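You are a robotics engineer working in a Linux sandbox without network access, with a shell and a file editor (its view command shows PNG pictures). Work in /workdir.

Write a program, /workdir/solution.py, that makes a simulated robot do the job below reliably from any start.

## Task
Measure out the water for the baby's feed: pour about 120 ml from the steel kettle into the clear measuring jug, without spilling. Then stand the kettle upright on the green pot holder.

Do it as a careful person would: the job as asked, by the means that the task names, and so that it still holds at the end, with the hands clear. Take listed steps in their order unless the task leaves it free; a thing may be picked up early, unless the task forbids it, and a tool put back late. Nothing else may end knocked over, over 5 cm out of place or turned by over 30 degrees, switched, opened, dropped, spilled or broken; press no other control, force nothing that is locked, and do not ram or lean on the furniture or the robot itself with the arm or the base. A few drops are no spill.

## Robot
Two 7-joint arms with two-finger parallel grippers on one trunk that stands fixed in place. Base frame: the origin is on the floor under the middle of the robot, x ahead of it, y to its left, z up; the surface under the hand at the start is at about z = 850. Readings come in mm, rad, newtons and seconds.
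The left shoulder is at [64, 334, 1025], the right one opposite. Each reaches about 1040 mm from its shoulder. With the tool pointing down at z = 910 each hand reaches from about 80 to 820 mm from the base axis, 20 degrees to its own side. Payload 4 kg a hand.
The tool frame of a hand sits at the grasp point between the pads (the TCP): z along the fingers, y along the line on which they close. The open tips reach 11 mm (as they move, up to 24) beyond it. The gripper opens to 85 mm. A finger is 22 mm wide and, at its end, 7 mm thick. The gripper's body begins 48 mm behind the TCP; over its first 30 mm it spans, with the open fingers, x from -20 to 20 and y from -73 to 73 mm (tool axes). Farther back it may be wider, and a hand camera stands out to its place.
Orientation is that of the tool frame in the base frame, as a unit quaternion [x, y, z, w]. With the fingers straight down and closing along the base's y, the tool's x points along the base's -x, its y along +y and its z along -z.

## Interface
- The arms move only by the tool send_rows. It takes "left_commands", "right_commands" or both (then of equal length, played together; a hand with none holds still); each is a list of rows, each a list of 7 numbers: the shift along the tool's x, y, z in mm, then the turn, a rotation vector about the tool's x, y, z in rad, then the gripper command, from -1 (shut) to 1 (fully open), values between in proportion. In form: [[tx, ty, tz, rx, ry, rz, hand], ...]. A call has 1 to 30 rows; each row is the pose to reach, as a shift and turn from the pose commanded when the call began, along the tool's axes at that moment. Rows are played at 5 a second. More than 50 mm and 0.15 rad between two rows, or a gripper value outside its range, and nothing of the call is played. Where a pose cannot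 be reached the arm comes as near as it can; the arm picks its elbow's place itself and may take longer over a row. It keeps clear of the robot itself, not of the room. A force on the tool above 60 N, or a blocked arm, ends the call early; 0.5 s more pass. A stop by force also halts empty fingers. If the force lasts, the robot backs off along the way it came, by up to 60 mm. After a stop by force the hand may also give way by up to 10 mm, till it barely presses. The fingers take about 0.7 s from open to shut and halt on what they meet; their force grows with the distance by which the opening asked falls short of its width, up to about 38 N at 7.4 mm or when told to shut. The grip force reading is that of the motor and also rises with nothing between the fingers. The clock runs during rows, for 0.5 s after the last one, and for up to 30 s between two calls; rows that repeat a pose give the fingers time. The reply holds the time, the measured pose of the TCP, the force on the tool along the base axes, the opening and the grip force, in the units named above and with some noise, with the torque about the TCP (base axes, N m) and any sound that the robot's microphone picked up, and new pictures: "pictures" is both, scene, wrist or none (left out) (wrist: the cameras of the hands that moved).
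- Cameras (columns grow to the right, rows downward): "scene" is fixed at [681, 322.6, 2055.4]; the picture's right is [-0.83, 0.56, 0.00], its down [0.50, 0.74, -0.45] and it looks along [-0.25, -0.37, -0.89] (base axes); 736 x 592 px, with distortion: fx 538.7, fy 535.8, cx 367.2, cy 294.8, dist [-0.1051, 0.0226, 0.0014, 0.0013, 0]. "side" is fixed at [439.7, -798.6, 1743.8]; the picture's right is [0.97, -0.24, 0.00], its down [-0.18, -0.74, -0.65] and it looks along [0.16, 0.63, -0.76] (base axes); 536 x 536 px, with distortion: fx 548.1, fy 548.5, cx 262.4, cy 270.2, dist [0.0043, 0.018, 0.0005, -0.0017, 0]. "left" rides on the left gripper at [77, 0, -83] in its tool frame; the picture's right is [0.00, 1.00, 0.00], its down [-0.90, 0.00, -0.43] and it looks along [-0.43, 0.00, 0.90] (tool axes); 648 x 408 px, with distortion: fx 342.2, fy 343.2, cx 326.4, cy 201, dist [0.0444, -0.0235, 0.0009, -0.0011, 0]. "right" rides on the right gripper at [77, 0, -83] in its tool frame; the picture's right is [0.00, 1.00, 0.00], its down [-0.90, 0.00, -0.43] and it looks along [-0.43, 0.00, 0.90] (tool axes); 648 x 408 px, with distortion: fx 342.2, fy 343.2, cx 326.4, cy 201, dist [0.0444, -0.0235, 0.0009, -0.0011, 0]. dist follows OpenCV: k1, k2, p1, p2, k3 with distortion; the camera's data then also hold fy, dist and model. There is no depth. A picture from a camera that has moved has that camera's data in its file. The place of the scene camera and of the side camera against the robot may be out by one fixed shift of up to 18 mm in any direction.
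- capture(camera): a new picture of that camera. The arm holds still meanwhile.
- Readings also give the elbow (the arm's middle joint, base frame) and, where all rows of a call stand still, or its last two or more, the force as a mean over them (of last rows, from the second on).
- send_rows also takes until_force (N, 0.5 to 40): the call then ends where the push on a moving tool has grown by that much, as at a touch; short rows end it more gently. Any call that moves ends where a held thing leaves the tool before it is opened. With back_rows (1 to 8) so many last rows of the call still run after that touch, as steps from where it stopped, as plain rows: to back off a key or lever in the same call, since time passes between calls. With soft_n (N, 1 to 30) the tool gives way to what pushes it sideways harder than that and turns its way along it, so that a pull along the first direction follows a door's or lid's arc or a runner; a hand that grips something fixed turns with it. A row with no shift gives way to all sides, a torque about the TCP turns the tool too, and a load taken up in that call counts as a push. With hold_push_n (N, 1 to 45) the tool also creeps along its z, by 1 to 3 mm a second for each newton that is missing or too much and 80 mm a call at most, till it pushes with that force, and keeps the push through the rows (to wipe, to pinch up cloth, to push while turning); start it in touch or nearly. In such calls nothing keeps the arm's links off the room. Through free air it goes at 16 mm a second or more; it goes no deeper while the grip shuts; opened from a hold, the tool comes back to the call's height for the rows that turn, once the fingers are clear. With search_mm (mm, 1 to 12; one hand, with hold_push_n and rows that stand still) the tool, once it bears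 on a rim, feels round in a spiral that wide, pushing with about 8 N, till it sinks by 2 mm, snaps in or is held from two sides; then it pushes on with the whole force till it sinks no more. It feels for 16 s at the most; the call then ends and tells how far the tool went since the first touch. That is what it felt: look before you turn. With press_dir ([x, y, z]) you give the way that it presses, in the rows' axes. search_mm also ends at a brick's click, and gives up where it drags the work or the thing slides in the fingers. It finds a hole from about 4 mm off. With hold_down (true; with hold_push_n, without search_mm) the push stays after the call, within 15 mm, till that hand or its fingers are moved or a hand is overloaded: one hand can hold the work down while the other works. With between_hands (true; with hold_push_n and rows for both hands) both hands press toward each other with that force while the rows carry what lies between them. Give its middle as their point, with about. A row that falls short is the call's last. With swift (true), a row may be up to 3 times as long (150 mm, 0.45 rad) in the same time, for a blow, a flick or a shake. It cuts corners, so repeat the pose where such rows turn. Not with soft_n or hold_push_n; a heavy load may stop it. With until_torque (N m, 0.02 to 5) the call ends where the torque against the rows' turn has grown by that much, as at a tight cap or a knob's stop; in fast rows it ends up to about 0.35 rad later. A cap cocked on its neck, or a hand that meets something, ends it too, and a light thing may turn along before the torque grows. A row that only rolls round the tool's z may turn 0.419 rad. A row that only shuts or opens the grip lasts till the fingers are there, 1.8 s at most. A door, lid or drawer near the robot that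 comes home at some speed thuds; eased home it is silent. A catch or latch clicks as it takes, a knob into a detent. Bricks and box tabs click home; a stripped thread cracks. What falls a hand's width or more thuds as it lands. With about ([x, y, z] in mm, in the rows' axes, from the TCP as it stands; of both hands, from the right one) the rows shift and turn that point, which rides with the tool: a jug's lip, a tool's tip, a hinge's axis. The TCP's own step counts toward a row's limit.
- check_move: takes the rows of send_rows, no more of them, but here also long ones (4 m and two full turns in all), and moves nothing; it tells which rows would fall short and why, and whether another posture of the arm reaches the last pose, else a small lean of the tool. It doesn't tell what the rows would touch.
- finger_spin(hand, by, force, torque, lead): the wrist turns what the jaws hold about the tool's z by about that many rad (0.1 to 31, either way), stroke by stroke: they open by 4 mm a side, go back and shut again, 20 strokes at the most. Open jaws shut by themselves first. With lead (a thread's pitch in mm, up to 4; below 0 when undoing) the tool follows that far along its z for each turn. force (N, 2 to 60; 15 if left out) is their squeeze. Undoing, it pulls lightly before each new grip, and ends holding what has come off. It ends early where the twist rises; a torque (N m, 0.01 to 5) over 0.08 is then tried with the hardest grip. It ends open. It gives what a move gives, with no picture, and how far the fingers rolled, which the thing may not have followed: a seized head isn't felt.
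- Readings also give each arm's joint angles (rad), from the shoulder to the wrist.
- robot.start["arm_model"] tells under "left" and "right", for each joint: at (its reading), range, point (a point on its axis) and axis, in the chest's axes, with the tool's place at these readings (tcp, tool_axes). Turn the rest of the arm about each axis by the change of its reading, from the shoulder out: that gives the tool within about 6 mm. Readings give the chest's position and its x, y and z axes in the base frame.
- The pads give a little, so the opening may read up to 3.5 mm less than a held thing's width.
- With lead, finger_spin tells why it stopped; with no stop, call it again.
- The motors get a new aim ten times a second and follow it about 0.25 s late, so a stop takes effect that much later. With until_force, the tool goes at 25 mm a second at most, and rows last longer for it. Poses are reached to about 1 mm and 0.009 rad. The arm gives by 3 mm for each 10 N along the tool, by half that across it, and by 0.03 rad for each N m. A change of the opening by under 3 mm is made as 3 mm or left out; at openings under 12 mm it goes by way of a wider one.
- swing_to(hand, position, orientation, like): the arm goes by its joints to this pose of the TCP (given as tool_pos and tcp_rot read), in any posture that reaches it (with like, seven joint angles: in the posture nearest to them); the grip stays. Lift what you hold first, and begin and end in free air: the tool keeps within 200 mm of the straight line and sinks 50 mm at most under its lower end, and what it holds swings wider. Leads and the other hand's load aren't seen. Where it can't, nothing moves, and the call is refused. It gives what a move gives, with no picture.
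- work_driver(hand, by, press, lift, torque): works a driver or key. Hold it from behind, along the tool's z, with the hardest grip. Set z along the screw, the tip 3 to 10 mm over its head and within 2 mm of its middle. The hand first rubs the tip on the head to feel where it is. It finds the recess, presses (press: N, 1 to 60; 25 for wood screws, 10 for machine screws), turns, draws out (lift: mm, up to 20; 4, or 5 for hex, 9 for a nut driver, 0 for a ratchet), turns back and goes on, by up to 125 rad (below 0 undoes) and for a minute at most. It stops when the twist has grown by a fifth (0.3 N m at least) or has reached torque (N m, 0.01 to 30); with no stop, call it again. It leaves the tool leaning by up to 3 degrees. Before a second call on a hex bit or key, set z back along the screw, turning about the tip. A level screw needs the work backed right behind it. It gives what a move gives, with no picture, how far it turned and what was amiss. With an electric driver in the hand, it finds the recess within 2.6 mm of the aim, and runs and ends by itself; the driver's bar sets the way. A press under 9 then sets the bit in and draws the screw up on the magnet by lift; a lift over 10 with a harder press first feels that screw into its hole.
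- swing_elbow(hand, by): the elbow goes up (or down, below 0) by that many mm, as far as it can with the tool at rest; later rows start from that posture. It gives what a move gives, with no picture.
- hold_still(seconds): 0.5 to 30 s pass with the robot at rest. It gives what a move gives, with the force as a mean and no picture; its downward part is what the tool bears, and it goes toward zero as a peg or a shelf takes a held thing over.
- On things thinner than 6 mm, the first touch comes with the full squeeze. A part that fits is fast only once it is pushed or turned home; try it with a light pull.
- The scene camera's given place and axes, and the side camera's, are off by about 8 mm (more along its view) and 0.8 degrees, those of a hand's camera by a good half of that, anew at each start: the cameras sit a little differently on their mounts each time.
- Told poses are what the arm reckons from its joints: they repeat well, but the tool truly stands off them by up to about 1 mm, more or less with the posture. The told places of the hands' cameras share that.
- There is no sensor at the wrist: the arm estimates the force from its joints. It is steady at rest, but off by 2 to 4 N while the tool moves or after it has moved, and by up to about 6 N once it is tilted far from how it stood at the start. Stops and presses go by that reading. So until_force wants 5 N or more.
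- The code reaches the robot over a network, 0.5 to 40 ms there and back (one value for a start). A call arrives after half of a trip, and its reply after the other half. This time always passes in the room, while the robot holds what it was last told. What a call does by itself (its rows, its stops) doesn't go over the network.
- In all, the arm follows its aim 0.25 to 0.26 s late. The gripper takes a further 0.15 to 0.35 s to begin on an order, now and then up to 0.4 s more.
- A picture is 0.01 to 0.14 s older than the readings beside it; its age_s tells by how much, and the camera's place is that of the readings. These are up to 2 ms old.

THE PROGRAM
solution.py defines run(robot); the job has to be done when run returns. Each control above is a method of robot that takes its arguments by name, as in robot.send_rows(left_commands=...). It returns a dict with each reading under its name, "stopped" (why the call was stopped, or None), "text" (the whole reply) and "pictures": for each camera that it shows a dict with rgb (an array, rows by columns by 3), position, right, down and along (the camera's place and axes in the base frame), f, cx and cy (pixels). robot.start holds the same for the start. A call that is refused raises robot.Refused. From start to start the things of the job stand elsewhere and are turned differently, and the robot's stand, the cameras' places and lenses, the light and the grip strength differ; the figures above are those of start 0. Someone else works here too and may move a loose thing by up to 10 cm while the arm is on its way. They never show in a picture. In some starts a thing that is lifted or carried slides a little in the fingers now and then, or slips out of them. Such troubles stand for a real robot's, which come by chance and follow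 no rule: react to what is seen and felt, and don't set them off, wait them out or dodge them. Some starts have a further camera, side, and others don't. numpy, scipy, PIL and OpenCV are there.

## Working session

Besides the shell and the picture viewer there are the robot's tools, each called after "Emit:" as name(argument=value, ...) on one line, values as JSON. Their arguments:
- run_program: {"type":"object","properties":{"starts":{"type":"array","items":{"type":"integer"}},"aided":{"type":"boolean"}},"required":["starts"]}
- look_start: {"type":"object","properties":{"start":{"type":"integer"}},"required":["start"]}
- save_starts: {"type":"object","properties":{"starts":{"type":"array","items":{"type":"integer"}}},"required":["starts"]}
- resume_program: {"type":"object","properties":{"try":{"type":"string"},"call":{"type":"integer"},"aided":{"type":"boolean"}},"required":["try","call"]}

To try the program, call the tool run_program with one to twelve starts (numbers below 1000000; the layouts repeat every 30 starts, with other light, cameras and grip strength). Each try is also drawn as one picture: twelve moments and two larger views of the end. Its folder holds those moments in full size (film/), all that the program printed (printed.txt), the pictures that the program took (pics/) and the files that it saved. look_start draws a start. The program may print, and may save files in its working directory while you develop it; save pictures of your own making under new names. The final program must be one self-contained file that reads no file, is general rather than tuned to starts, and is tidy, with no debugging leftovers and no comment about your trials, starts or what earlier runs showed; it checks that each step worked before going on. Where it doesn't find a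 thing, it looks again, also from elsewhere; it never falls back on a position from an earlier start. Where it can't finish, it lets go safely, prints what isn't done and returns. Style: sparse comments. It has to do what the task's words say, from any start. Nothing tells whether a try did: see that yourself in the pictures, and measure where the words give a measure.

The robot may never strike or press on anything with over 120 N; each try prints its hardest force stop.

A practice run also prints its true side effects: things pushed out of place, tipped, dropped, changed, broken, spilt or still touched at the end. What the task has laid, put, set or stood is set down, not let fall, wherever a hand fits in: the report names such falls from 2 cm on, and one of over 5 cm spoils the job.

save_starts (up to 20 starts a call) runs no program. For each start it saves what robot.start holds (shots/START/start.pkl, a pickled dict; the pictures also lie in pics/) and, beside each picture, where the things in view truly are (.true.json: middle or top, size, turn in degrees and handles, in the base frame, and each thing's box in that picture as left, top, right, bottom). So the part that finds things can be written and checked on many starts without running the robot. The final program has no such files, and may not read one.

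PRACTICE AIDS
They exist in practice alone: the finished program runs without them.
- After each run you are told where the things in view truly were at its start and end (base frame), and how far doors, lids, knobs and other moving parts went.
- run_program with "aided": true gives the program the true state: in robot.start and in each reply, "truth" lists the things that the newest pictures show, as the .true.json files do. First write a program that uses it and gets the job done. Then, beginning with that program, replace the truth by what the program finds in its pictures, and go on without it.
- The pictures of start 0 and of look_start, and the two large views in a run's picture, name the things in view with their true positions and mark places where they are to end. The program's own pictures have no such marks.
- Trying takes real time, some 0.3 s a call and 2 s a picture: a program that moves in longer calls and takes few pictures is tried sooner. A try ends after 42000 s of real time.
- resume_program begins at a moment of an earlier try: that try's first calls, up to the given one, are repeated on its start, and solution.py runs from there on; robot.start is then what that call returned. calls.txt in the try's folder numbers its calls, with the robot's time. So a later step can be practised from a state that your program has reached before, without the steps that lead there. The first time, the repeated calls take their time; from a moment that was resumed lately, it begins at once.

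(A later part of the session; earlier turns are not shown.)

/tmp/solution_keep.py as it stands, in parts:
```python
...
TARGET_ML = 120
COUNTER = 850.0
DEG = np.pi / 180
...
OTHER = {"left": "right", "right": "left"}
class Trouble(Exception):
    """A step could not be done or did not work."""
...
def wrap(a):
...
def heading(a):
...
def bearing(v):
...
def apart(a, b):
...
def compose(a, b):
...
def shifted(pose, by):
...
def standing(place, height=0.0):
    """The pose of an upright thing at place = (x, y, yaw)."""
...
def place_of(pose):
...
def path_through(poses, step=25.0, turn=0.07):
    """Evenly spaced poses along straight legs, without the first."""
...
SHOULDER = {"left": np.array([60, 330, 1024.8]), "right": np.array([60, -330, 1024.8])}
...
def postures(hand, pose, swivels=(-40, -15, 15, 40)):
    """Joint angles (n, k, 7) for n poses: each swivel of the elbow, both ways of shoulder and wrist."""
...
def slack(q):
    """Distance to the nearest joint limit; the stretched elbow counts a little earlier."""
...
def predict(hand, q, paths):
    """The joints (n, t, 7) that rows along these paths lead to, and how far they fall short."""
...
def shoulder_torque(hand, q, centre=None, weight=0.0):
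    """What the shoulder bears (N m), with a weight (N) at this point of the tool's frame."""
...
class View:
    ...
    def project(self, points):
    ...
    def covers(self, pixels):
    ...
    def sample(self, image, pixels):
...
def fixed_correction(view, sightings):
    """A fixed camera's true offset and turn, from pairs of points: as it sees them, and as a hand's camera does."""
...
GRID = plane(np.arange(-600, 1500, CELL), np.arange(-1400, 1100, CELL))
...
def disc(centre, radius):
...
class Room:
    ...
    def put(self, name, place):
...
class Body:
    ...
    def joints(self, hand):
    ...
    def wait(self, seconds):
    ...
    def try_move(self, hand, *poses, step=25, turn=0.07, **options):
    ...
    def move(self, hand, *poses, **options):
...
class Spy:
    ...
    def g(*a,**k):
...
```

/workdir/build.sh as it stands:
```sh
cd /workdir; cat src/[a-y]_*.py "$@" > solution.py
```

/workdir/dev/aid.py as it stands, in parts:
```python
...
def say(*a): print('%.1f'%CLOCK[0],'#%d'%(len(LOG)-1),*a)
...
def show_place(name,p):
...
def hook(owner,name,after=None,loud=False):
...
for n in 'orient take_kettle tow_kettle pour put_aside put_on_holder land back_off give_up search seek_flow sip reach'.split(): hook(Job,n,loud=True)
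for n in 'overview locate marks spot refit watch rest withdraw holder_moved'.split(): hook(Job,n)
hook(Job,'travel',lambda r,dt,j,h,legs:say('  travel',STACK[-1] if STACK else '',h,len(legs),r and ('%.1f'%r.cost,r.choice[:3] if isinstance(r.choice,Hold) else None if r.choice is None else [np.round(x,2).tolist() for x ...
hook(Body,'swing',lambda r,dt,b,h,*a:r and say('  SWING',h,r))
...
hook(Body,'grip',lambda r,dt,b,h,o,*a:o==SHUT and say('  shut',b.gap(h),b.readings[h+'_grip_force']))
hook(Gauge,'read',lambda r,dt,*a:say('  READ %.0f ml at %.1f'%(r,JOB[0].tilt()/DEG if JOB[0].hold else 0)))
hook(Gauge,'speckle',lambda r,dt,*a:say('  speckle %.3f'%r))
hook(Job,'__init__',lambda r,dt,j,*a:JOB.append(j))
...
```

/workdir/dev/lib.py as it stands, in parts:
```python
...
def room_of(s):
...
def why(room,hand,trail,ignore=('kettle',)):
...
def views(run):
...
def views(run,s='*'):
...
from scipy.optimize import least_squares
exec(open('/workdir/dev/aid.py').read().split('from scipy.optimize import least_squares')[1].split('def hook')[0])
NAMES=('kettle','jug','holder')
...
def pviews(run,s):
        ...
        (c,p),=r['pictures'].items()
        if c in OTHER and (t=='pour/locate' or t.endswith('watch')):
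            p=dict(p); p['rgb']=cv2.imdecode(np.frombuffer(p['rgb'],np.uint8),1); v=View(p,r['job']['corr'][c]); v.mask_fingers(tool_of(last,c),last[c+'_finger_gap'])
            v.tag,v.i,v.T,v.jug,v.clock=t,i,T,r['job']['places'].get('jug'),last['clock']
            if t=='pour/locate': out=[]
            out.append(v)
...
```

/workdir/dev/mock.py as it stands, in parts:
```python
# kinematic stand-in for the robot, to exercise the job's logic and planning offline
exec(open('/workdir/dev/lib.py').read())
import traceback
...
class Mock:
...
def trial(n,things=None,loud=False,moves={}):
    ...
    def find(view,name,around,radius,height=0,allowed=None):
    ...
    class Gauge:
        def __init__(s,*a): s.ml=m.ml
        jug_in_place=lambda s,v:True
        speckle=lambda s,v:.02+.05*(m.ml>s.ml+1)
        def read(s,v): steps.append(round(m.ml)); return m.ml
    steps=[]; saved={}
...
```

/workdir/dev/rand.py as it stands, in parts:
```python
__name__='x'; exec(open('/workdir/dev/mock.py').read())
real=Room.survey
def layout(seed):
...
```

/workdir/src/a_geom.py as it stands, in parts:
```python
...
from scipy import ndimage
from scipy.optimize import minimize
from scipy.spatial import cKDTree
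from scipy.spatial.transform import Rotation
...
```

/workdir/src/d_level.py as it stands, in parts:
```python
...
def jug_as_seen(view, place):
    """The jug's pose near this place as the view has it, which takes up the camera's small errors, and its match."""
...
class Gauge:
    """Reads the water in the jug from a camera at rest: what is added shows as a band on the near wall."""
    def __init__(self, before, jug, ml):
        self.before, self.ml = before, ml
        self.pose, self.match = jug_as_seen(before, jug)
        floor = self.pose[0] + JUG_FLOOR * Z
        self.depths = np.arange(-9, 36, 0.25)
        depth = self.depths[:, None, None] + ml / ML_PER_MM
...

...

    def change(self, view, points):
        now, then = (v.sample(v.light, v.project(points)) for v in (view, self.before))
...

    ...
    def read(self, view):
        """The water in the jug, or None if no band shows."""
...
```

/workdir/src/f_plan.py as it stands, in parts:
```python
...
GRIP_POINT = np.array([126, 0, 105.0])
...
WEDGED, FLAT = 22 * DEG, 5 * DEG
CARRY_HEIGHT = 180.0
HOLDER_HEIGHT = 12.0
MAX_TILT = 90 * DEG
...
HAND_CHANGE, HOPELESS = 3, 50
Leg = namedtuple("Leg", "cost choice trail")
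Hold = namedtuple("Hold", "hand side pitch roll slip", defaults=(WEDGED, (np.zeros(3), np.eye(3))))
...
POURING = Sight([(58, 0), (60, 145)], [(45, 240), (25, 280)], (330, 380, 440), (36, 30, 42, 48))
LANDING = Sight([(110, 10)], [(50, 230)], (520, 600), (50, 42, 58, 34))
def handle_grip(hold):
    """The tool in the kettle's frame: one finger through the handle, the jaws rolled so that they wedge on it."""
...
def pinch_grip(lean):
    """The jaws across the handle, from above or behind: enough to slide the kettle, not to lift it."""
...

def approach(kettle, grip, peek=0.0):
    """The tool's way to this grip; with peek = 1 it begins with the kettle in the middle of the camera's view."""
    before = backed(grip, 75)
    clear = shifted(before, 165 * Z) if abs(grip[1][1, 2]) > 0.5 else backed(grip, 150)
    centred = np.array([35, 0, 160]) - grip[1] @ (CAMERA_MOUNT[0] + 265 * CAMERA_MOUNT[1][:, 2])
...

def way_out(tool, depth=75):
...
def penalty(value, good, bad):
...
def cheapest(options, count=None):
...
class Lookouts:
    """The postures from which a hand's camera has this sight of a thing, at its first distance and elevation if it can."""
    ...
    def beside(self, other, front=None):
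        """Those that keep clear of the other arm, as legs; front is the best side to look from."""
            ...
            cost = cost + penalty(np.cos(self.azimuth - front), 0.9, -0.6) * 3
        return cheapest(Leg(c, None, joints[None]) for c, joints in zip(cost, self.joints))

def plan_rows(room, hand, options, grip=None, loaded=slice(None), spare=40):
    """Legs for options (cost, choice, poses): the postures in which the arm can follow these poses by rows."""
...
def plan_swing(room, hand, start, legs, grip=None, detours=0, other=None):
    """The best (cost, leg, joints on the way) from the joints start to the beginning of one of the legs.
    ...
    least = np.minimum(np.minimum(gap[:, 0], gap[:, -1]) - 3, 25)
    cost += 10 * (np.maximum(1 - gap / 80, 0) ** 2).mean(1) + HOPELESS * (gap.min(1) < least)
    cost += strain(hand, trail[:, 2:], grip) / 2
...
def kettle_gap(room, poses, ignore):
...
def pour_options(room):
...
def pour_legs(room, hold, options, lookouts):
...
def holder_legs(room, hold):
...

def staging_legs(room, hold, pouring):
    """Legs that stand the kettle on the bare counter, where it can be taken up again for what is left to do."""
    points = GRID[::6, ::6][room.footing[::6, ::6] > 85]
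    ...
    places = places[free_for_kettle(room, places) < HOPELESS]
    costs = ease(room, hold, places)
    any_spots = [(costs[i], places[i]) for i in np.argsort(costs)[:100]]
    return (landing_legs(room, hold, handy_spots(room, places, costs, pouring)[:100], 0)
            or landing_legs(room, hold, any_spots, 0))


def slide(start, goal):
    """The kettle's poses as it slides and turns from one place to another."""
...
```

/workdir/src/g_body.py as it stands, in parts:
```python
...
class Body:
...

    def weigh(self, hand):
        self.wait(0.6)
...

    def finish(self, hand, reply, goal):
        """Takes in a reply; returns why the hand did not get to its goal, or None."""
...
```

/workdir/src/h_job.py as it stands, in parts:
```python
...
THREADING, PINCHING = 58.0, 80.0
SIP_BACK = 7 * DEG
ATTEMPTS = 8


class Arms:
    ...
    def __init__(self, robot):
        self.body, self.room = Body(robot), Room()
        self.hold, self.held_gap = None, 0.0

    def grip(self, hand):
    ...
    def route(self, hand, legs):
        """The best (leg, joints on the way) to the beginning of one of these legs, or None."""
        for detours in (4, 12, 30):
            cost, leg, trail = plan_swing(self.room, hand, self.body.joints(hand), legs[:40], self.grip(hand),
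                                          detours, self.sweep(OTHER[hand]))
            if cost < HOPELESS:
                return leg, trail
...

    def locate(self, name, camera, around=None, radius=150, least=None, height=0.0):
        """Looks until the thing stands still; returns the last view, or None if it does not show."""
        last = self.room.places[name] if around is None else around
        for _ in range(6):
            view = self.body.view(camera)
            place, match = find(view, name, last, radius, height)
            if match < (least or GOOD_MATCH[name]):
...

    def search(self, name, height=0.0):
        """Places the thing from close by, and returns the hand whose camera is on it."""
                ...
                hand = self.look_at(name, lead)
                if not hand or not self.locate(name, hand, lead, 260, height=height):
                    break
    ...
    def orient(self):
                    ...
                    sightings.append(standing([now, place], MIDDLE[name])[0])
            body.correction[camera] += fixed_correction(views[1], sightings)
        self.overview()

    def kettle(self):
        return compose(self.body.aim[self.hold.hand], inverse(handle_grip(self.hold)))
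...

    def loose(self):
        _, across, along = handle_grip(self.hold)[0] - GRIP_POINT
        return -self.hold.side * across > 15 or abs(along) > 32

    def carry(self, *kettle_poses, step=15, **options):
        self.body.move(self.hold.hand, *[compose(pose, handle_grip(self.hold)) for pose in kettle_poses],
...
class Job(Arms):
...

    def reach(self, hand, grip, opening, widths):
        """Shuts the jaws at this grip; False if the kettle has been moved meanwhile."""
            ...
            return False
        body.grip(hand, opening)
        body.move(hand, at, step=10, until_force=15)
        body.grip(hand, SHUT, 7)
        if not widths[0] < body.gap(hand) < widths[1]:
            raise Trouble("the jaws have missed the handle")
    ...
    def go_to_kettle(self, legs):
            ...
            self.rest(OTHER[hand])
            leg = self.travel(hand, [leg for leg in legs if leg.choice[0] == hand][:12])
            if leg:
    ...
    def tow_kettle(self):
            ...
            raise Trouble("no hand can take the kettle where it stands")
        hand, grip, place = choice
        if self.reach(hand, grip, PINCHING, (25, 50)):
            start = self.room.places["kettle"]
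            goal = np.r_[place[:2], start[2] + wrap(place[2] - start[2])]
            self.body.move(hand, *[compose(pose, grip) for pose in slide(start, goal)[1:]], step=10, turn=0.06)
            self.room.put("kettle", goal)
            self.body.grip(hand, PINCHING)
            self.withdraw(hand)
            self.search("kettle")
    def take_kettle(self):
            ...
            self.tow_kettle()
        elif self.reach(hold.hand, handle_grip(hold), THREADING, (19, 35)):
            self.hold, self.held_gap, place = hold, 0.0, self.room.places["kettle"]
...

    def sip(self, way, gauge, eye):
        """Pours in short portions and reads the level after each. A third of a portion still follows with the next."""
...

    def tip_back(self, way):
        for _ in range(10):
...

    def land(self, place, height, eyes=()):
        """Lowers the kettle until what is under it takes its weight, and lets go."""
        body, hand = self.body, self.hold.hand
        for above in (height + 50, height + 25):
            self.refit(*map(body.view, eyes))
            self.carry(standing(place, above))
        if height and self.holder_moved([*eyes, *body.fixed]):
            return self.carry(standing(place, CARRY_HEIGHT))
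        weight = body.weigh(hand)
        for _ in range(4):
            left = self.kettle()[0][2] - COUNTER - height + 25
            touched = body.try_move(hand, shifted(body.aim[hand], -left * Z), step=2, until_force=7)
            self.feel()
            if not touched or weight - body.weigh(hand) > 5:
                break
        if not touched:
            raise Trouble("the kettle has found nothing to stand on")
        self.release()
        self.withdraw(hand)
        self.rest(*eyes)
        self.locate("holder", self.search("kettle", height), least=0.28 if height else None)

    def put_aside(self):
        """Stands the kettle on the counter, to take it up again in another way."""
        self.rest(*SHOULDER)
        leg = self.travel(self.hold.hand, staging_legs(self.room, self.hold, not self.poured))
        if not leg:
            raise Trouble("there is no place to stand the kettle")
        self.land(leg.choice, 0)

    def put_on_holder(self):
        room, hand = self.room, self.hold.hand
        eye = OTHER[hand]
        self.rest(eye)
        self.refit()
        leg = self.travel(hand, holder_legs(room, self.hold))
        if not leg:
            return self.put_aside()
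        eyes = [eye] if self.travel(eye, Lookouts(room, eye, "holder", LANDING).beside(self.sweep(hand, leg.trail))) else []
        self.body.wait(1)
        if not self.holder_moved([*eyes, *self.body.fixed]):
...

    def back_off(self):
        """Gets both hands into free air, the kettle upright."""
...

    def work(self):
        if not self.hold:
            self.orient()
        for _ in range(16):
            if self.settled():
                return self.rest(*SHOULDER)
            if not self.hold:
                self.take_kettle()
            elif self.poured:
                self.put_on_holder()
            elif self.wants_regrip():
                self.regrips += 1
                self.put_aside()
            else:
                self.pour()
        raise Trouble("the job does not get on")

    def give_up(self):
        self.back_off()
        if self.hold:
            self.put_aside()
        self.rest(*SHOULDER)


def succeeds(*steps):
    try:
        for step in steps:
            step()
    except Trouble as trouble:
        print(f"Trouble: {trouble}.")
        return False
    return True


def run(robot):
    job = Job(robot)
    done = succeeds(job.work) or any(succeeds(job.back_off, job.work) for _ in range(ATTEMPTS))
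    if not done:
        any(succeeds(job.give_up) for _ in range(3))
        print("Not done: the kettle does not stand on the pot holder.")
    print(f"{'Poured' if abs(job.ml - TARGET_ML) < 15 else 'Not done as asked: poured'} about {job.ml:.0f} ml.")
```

View /workdir/runs/021_start55/film/03_114s.png

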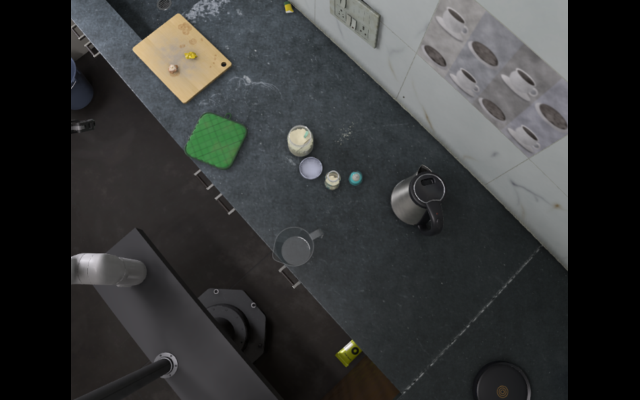

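```bash
cd /workdir; export OMP_NUM_THREADS=1; cp -r src /tmp/src_021; python3 - <<'E'
def sub(f,*pairs):
    s=open(f).read()
    for a,b in pairs:
        assert s.count(a)==1,(f,a,s.count(a)); s=s.replace(a,b)
    open(f,'w').write(s)
s=open('src/f_plan.py').read()
s=s[:s.index('def slide(start, goal):')]+'''def slide(route):
    """The kettle's poses as it slides and turns from each of these places to the next."""
    return [standing(route[0])] + [standing(a + t * (b - a)) for a, b in zip(route, route[1:])
                                   for t in np.linspace(0, 1, 2 + int(abs(b[2] - a[2]) / 0.3))[1:]]


def tow_routes(start):
    """Ways (cost, places) to slide the kettle. It follows best when turned on the spot or drawn along its handle."""
    for turn in np.arange(-120, 121, 20) * DEG:
        turned = start + turn * Z
        yield abs(turn) / 3, [start, turned]
        for pull, more in product((-140, -70, 70, 140, 210), np.array([-50, 0, 50]) * DEG):
            drawn = turned + pull * heading(turned[2])
            yield (abs(turn) + abs(more)) / 3 + max(pull, -2 * pull) / 250, [start, turned, drawn, drawn + more * Z]
        for distance, aside in product((70, 140, 210), np.array([-70, -35, 0, 35, 70]) * DEG):
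            yield 1 + abs(turn) / 3 + distance / 200, [start, turned + distance * heading(bearing(-start) + aside)]


def remoteness(place):
    """How far the kettle and its handle are from the nearer shoulder."""
    return min(apart(place, s) + apart(place + GRIP_POINT[0] * heading(place[2]), s) for s in SHOULDER.values()) / 2


def plan_tow(room, pouring):
    """Legs that slide the kettle to where it can be lifted, or else nearer; their choice is (hand, grip, route)."""
    start, ignore = room.places["kettle"], ("kettle", "counter")
    gap = min(kettle_gap(room, slide([start, start]), ignore), 30)
    routes = {tuple(route[-1]): (cost + 2 * penalty(kettle_gap(room, slide(route), ignore) - gap, 0, -12), route)
              for cost, route in sorted(tow_routes(start), key=lambda way: -way[0])}
    places, costs = np.array(list(routes)), np.array([cost for cost, _ in routes.values()])
    handy = handy_spots(room, places, costs, pouring)[:120]
    nearer = sorted((cost + remoteness(place) / 40, tuple(place))
                    for cost, place in zip(costs + free_for_kettle(room, places), places)
                    if remoteness(place) < remoteness(start) - 30)
    grips = [(0, pinch_grip(lean * DEG)) for lean in (45, 25, -10, -35)] + [(1, pinch_grip(-65 * DEG))] + [
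        (1, handle_grip(Hold(None, side, pitch * DEG, FLAT))) for side, pitch in product((1, -1), (15, 30, 45))]
    takes = [leg for hand in SHOULDER for extra, grip in grips for leg in plan_rows(
        room, hand, [(extra + 1 - peek, (hand, grip, peek, extra + 1 - peek), approach(standing(start), grip, peek))
                     for peek in (1, 0.5, 0)])[:1]]
    for spots in (handy, nearer):
        legs = []
        for hand, grip, peek, extra in (take.choice for take in cheapest(takes, 8)):
            ways = [(cost, routes[place][1], [compose(p, grip) for p in slide(routes[place][1])]) for cost, place in spots]
            legs += plan_rows(room, hand, [
                (cost + extra, (hand, grip, route), approach(standing(start), grip, peek) + tools + way_out(tools[-1]))
                for cost, route, tools in ways])
        if legs:
            break
    return cheapest(legs)
'''
open('src/f_plan.py','w').write(s)
sub('src/f_plan.py',
("    cost += 10 * (np.maximum(1 - gap / 80, 0) ** 2).mean(1) + HOPELESS * (gap.min(1) < least)",
 "    cost += 5 * (np.maximum(1 - gap[:, 1:] / 80, 0) ** 2 * strides).sum(1) + HOPELESS * (gap.min(1) < least)"),
("""        \"\"\"Those that keep clear of the other arm, as legs; front is the best side to look from.\"\"\"""",
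 """        \"\"\"Those that keep clear of the other arm, as legs with their azimuth; front is the best side to look from.\"\"\""""),
("cheapest(Leg(c, None, joints[None]) for c, joints in zip(cost, self.joints))","cheapest(map(Leg, cost, self.azimuth, self.joints[:, None]))"),
("""def approach(kettle, grip, peek=0.0):""",'''def threaded(grip):
    return abs(grip[1][1, 2]) > 0.5


def approach(kettle, grip, peek=0.0):'''),
("if abs(grip[1][1, 2]) > 0.5 else backed","if threaded(grip) else backed"),
("def staging_legs(room, hold, pouring):","def staging_legs(room, hold, place, pouring):"),
("on the bare counter, where it can be taken up again for what is left to do.","on the bare counter near this place, where it can be taken up again."),
("    costs = ease(room, hold, places)\n","    costs = ease(room, hold, places) + apart(places, place) / 400 + np.abs(wrap(places[:, 2] - place[2])) / 4\n"),
("""    return (landing_legs(room, hold, handy_spots(room, places, costs, pouring)[:100], 0)
            or landing_legs(room, hold, any_spots, 0))""",
"""    return [landing_legs(room, hold, spots, 0) for spots in (handy_spots(room, places, costs, pouring)[:100], any_spots)]"""),
('"""Legs that stand the kettle on the bare counter near this place, where it can be taken up again."""','"""Legs that stand the kettle on the counter near this place: those to handy spots, and those to any."""'),
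)
sub('src/d_level.py',
("        self.pose, self.match = jug_as_seen(before, jug)\n","""        self.pose, self.match = jug_as_seen(before, jug)
        self.found = self.match > 0.3 and np.linalg.norm(self.pose[0] - standing(jug)[0]) < 13
"""),
("    def change(self, view, points):",'''    def glare(self, counter):
        """How much lighter it is behind the band than at these points of the counter."""
        view = self.before
        pixels = view.project(counter)
        usual = view.sample(view.light, pixels)[view.covers(pixels)]
        behind = view.sample(view.light, view.project(self.wall[36:110]))
        return np.percentile(behind, 85) - np.percentile(usual, 25) if len(usual) else 0.0

    def change(self, view, points):'''))
sub('src/h_job.py',
("SIP_BACK = 7 * DEG\nATTEMPTS = 8","SIP_BACK = 7 * DEG\nML_PER_DEG = 24\nATTEMPTS = 10"),
("""        for detours in (4, 12, 30):
            cost, leg, trail = plan_swing(self.room, hand, self.body.joints(hand), legs[:40], self.grip(hand),
                                          detours, self.sweep(OTHER[hand]))
""","""        joints, other = self.body.joints(hand), self.sweep(OTHER[hand])
        legs = sorted(legs, key=lambda leg: leg.cost + 0.2 * np.abs(leg.trail[0] - joints).max())
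        nearest = sorted(legs, key=lambda leg: np.linalg.norm(leg.trail[0] - joints))
        for some, detours in ((legs[:40], 4), (legs[:40], 12), (nearest[:40], 12), (legs[:400], 3), (nearest[:20], 60)):
            cost, leg, trail = plan_swing(self.room, hand, joints, some, self.grip(hand), detours, other)
"""),
("    def locate(self, name, camera, around=None, radius=150, least=None, height=0.0):","    def locate(self, name, camera, around=None, radius=150, least=None):"),
("        last = self.room.places[name] if around is None else around\n","""        last = self.room.places[name] if around is None else around
        raised = name == "kettle" and "holder" in self.room.places and apart(last, self.room.places["holder"]) < 70
"""),
("find(view, name, last, radius, height)","find(view, name, last, radius, HOLDER_HEIGHT * raised)"),
("    def search(self, name, height=0.0):","    def search(self, name):"),
("self.locate(name, hand, lead, 260, height=height)","self.locate(name, hand, lead, 260)"),
("        self.hold, self.held_gap = None, 0.0\n","        self.oriented, self.hold, self.held_gap = False, None, 0.0\n"),
("fixed_correction(views[1], sightings)\n        self.overview()\n","fixed_correction(views[1], sightings)\n        self.overview()\n        self.oriented = True\n"),
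("""    def loose(self):
        _, across, along = handle_grip(self.hold)[0] - GRIP_POINT
        return -self.hold.side * across > 15 or abs(along) > 32

""",""),
("    def reach(self, hand, grip, opening, widths):","    def reach(self, hand, grip):"),
("        body.grip(hand, opening)\n","        body.grip(hand, THREADING if threaded(grip) else PINCHING)\n"),
("        if not widths[0] < body.gap(hand) < widths[1]:","        if not 19 < body.gap(hand) < (35 if threaded(grip) else 50):"),
("[leg for leg in legs if leg.choice[0] == hand][:12])","[leg for leg in legs if leg.choice[0] == hand])"),
("""        hand, grip, place = choice
        if self.reach(hand, grip, PINCHING, (25, 50)):
            start = self.room.places["kettle"]
            goal = np.r_[place[:2], start[2] + wrap(place[2] - start[2])]
            self.body.move(hand, *[compose(pose, grip) for pose in slide(start, goal)[1:]], step=10, turn=0.06)
            self.room.put("kettle", goal)
            self.body.grip(hand, PINCHING)
""","""        hand, grip, route = choice
        if self.reach(hand, grip):
            self.body.move(hand, *[compose(pose, grip) for pose in slide(route)[1:]], step=10, turn=0.06)
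            self.room.put("kettle", route[-1])
            self.body.grip(hand, THREADING if threaded(grip) else PINCHING)
"""),
("self.reach(hold.hand, handle_grip(hold), THREADING, (19, 35))","self.reach(hold.hand, handle_grip(hold))"),
)
s=open('src/h_job.py').read()
a,b=s.index('    def sip(self'),s.index('    def tip_back(')
s=s[:a]+'''    def measure(self, gauge, eye):
        """Reads the level into self.ml, twice if it says that this is enough, and returns the view."""
        for _ in range(2):
            self.body.wait(1.5)
            view = self.watch(gauge, eye)
            level = gauge.read(view)
            if level is None or level < ENOUGH_ML:
                break
        self.ml = self.ml if level is None else level
        return view

    def sip(self, way, gauge, eye):
        """Pours in short portions and reads the level after each. Part of a portion still follows with the next."""
        tilt = self.tilt()
        for _ in range(40):
            before = self.ml
            self.tip(way, tilt - SIP_BACK, 0.05)
            view = self.measure(gauge, eye)
            if self.ml >= ENOUGH_ML or tilt > MAX_TILT + 5 * DEG:
                return
            self.refit(view)
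            wanted = min(0.75 * (TARGET_ML - self.ml), 42) - np.clip((self.ml - before) / 4, -4, 10)
            tilt = min(tilt, self.tilt() + SIP_BACK) + (wanted + 3 * (self.ml < before + 3)) / ML_PER_DEG * DEG
            self.tip(way, tilt, 0.03)
            self.body.wait(2.5)

    def set_up_gauge(self, eye, lookouts):
        """Takes the free hand's camera to where it shows the jug well; None if the jug has been moved."""
        room, planned, checked, gauge = self.room, self.room.places["jug"], False, None
        for _ in range(4):
            lookout = self.travel(eye, lookouts)
            if not lookout:
                return gauge
            self.body.wait(2)
            gauge = Gauge(self.body.view(eye), room.places["jug"], self.ml)
            if not gauge.found and not checked:
                self.search("jug")
                if apart(room.places["jug"], planned) > 12:
                    return None
                checked, gauge = True, None
            elif gauge.found and gauge.glare(GRID[disc(planned, 330) & (room.footing > 10)]) < 0.8:
                return gauge
            lookouts = [other for other in lookouts if abs(wrap(other.choice - lookout.choice)) > 20 * DEG] or lookouts
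        return gauge

    def pour(self):
        room, hand = self.room, self.hold.hand
        eye, planned = OTHER[hand], room.places["jug"]
        self.rest(eye)
        lookouts = Lookouts(room, eye, "jug", POURING)
        leg = self.travel(hand, pour_legs(room, self.hold, pour_options(room), lookouts))
        gauge = leg and self.set_up_gauge(eye, lookouts.beside(self.sweep(hand, leg.trail), leg.choice[0] + np.pi))
        if not gauge:
            return self.refit() if apart(room.places["jug"], planned) > 12 else self.put_aside()
        self.refit(gauge.before)
        if self.wants_regrip():
            return None
        try:
            self.seek_flow(leg.choice, gauge, eye)
            self.sip(leg.choice, gauge, eye)
            self.poured = True
        finally:
            self.tip_back(leg.choice)
        self.measure(gauge, eye)

'''+s[b:]
a,b=s.index('    def land(self'),s.index('    def back_off(')
s=s[:a]+'''    def land(self, place, height, eyes=()):
        """Lowers the kettle until it touches what is under it, and lets go."""
        body, hand = self.body, self.hold.hand
        for above in (height + 50, height + 25):
            self.refit(*map(body.view, eyes))
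            self.carry(standing(place, above))
        if height and self.holder_moved([*eyes, *body.fixed]):
            return self.carry(standing(place, CARRY_HEIGHT))
        for _ in range(4):
            left = self.kettle()[0][2] - COUNTER - height
            if not body.try_move(hand, shifted(body.aim[hand], -(left + 25) * Z), step=2, until_force=7):
                raise Trouble("the kettle has found nothing to stand on")
            self.feel()
            if self.kettle()[0][2] - COUNTER - height < 6:
                break
        self.release()
        self.withdraw(hand)
        self.rest(*eyes)
        camera = self.search("kettle")
        if height:
            self.locate("holder", camera, least=0.28)

    def put_aside(self):
        """Stands the kettle on the counter, to take it up again in another way."""
        self.rest(*SHOULDER)
        for legs in staging_legs(self.room, self.hold, place_of(self.kettle()), not self.poured):
            leg = self.travel(self.hold.hand, legs)
            if leg:
                return self.land(leg.choice, 0)
        raise Trouble("there is no place to stand the kettle")

    def put_on_holder(self):
        room, hand = self.room, self.hold.hand
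        eye = OTHER[hand]
        self.rest(eye)
        self.refit()
        if self.wants_regrip():
            return None
        leg = self.travel(hand, holder_legs(room, self.hold))
        if not leg:
            return self.put_aside()
        eyes = [eye] if self.travel(eye, Lookouts(room, eye, "holder", LANDING).beside(self.sweep(hand, leg.trail))) else []
        self.body.wait(1)
        if not self.holder_moved([*eyes, *self.body.fixed]):
            self.land((*room.places["holder"][:2], leg.choice[2]), HOLDER_HEIGHT, eyes)

    def wants_regrip(self):
        """Whether the handle has slid towards the fingertips, or far along the jaws."""
        _, across, along = handle_grip(self.hold)[0] - GRIP_POINT
        return self.regrips < 3 and (-self.hold.side * across > 10 or abs(along) > 32)

    def settled(self):
        places = self.room.places
        return self.poured and not self.hold and apart(places["kettle"], places["holder"]) < 35

'''+s[b:]
a=s.index('    def work(self')
s=s[:a]+'''    def work(self):
        if not self.oriented:
            self.orient()
        elif not self.hold:
            self.search("kettle")
        for _ in range(20):
            if self.settled():
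                return self.rest(*SHOULDER)
            if not self.hold:
                self.take_kettle()
            elif self.wants_regrip():
                self.regrips += 1
                self.put_aside()
            elif self.poured:
                self.put_on_holder()
            else:
                self.pour()
        raise Trouble("the job does not get on")

    def give_up(self):
        self.back_off()
        if self.hold:
            self.put_aside()
        self.rest(*SHOULDER)


def attempt(*steps):
    """Runs the steps; returns what went wrong, or None."""
    try:
        for step in steps:
            step()
    except Trouble as trouble:
        print(f"Trouble: {trouble}.")
        return str(trouble)


def run(robot):
    job = Job(robot)
    troubles = [attempt(job.work)]
    while troubles[-1] and troubles.count(troubles[-1]) < 4 and len(troubles) < ATTEMPTS:
        troubles.append(attempt(job.back_off, job.work))
    if troubles[-1] and attempt(job.give_up):
        attempt(job.give_up)
    print(f"The jug holds about {job.ml:.0f} ml.")
    if abs(job.ml - TARGET_ML) > 15:
        print(f"Not done: that is not the {TARGET_ML} ml asked for.")
    if not job.settled():
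        print("Not done: the kettle does not stand on the pot holder.")
'''
s=s.replace("ML_PER_DEG = 24\n","ML_PER_DEG = 24\nENOUGH_ML = TARGET_ML - 4\n")
open('src/h_job.py','w').write(s)
sub('dev/mock.py',
("        def __init__(s,*a): s.ml=m.ml\n","        def __init__(s,v,jug,ml): s.ml=m.ml; s.before=v; s.found=apart(jug,m.P['jug'])<13\n        glare=lambda s,c:0\n"),
("steps.append(round(m.ml)); return m.ml","return m.ml"))
E
cat > /tmp/a.py <<'E'
import sys
seeds=[int(l.split()[1]) for l in open('/tmp/bad.txt')]; sys.argv=sys.argv[:1]
exec(open('/workdir/dev/rand.py').read())
def t(room):
    t0=time.time(); g=plan_grasp(room,True)
    if g: return 'grasp %.1f'%g[0].cost
    t0=time.time(); L=plan_tow(room,True)
    return (len(L),'%.1fs'%(time.time()-t0))+((L[0].choice[0],'thread' if threaded(L[0].choice[1]) else 'pinch',L[0].choice[1][1][:,2].round(1).tolist(),'%.1f'%L[0].cost,[(p/[1,1,DEG]).round().astype(int).tolist() for p in L[0].choice[2]]) if L else ())
for s in (25,7,17,6,8,29,1,11,12): print(s,t(room_of(s)),flush=True)
for seed in seeds:
    n,room=layout(seed); print(seed,n,t(room),flush=True)
E
python3 /tmp/a.py
```

```text
25 (682, '4.7s', 'right', 'thread', [-0.0, 0.9, -0.5], '7.2', [[966, -169, -121], [966, -169, -121], [858, -349, -121], [858, -349, -121]])
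7 (323, '3.7s', 'right', 'pinch', [-0.9, 0.0, -0.4], '7.2', [[1013, -334, -143], [1013, -334, -143], [845, -461, -143], [845, -461, -143]])
17 grasp 7.4
6 (144, '4.2s', 'right', 'pinch', [0.7, 0.0, -0.7], '5.3', [[829, -161, -23], [701, -218, 77]])
8 grasp 7.7
29 grasp 5.9
1 grasp 5.5
11 (1323, '7.7s', 'right', 'pinch', [0.7, 0.0, -0.7], '5.1', [[795, -200, 63], [598, -274, 63]])
12 (238, '3.5s', 'right', 'pinch', [0.7, 0.0, -0.7], '3.3', [[795, -336, -19], [795, -336, -19], [729, -313, -19], [729, -313, -69]])
119 29 (0, '2.9s')
145 25 (0, '2.6s')
158 8 (0, '2.9s')
165 15 (1235, '5.2s', 'right', 'thread', [-0.0, -0.9, -0.5], '4.4', [[558, -949, 9], [558, -949, 49]])
167 17 (785, '4.2s', 'right', 'thread', [-0.1, 0.7, -0.7], '7.6', [[937, -255, -91], [937, -255, -111], [887, -386, -111], [887, -386, -111]])
175 25 (162, '3.5s', 'right', 'thread', [-0.0, -0.9, -0.5], '9.7', [[918, -199, -277], [843, -317, -257]])
179 29 (0, '2.7s')
183 3 (808, '5.1s', 'right', 'thread', [-0.0, 1.0, -0.3], '7.2', [[945, -330, -88], [945, -330, -128], [860, -441, -128], [860, -441, -128]])
185 5 (0, '3.1s')
188 8 (0, '3.0s')
197 17 (0, '2.7s')
198 18 (323, '3.7s', 'right', 'thread', [-0.1, -0.7, -0.7], '9.1', [[810, -301, -273], [810, -301, -233]])
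205 25 (0, '2.6s')
215 5 (0, '3.2s')
217 7 (0, '2.5s')
```

```bash
cd /workdir; export OMP_NUM_THREADS=1; (python3 dev/mock.py $(seq 0 29) > /tmp/mock.txt 2>&1 &) ; cat > /tmp/a.py <<'E'
import sys
sys.argv=sys.argv[:1]
exec(open('/workdir/dev/rand.py').read())
for seed in (185,215,188):
    n,room=layout(seed); k=room.places['kettle']; print(seed,k)
    for name,grip in [(l,pinch_grip(l*DEG)) for l in (45,25,-10,-35,-65)]+[((s,p),handle_grip(Hold(None,s,p*DEG,FLAT))) for s,p in product((1,-1),(15,30,45))]:
      for hand in ('right',):
        poses=approach(standing(k),grip,0); path=path_through([poses[0],*poses],40,.15)
        seeds=postures(hand,(path[0][:1],path[1][:1]))[0]; tr,miss=predict(hand,seeds,[path]*len(seeds))
        c=np.array([min(slack(t).min(),.3)-m/30 for t,m in zip(tr,miss)]); i=c.argmax()
        if miss[i]<30: w=why(room,hand,tr[i]); print('  ',name,hand,'miss %.0f slack %.2f tq %.1f'%(miss[i],slack(tr[i]).min(),shoulder_torque(hand,tr[i]).max()),w[0])
E
python3 /tmp/a.py
```

```text
185 [ 766.57 -288.16    1.78]
   (-1, 15) right miss 0 slack 0.30 tq 19.2 {'jug146': (-22, 6, 2), 'room2000': (-5, 0, 17)}
   (-1, 30) right miss 0 slack 0.49 tq 19.4 {'jug146': (-22, 6, 2)}
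   (-1, 45) right miss 0 slack 0.79 tq 20.4 {'jug146': (-6, 6, 2)}
215 [ 870.93 -246.69    5.83]
   45 right miss 3 slack -0.01 tq 30.3 {}
188 [ 899.67 -281.71    0.68]
```

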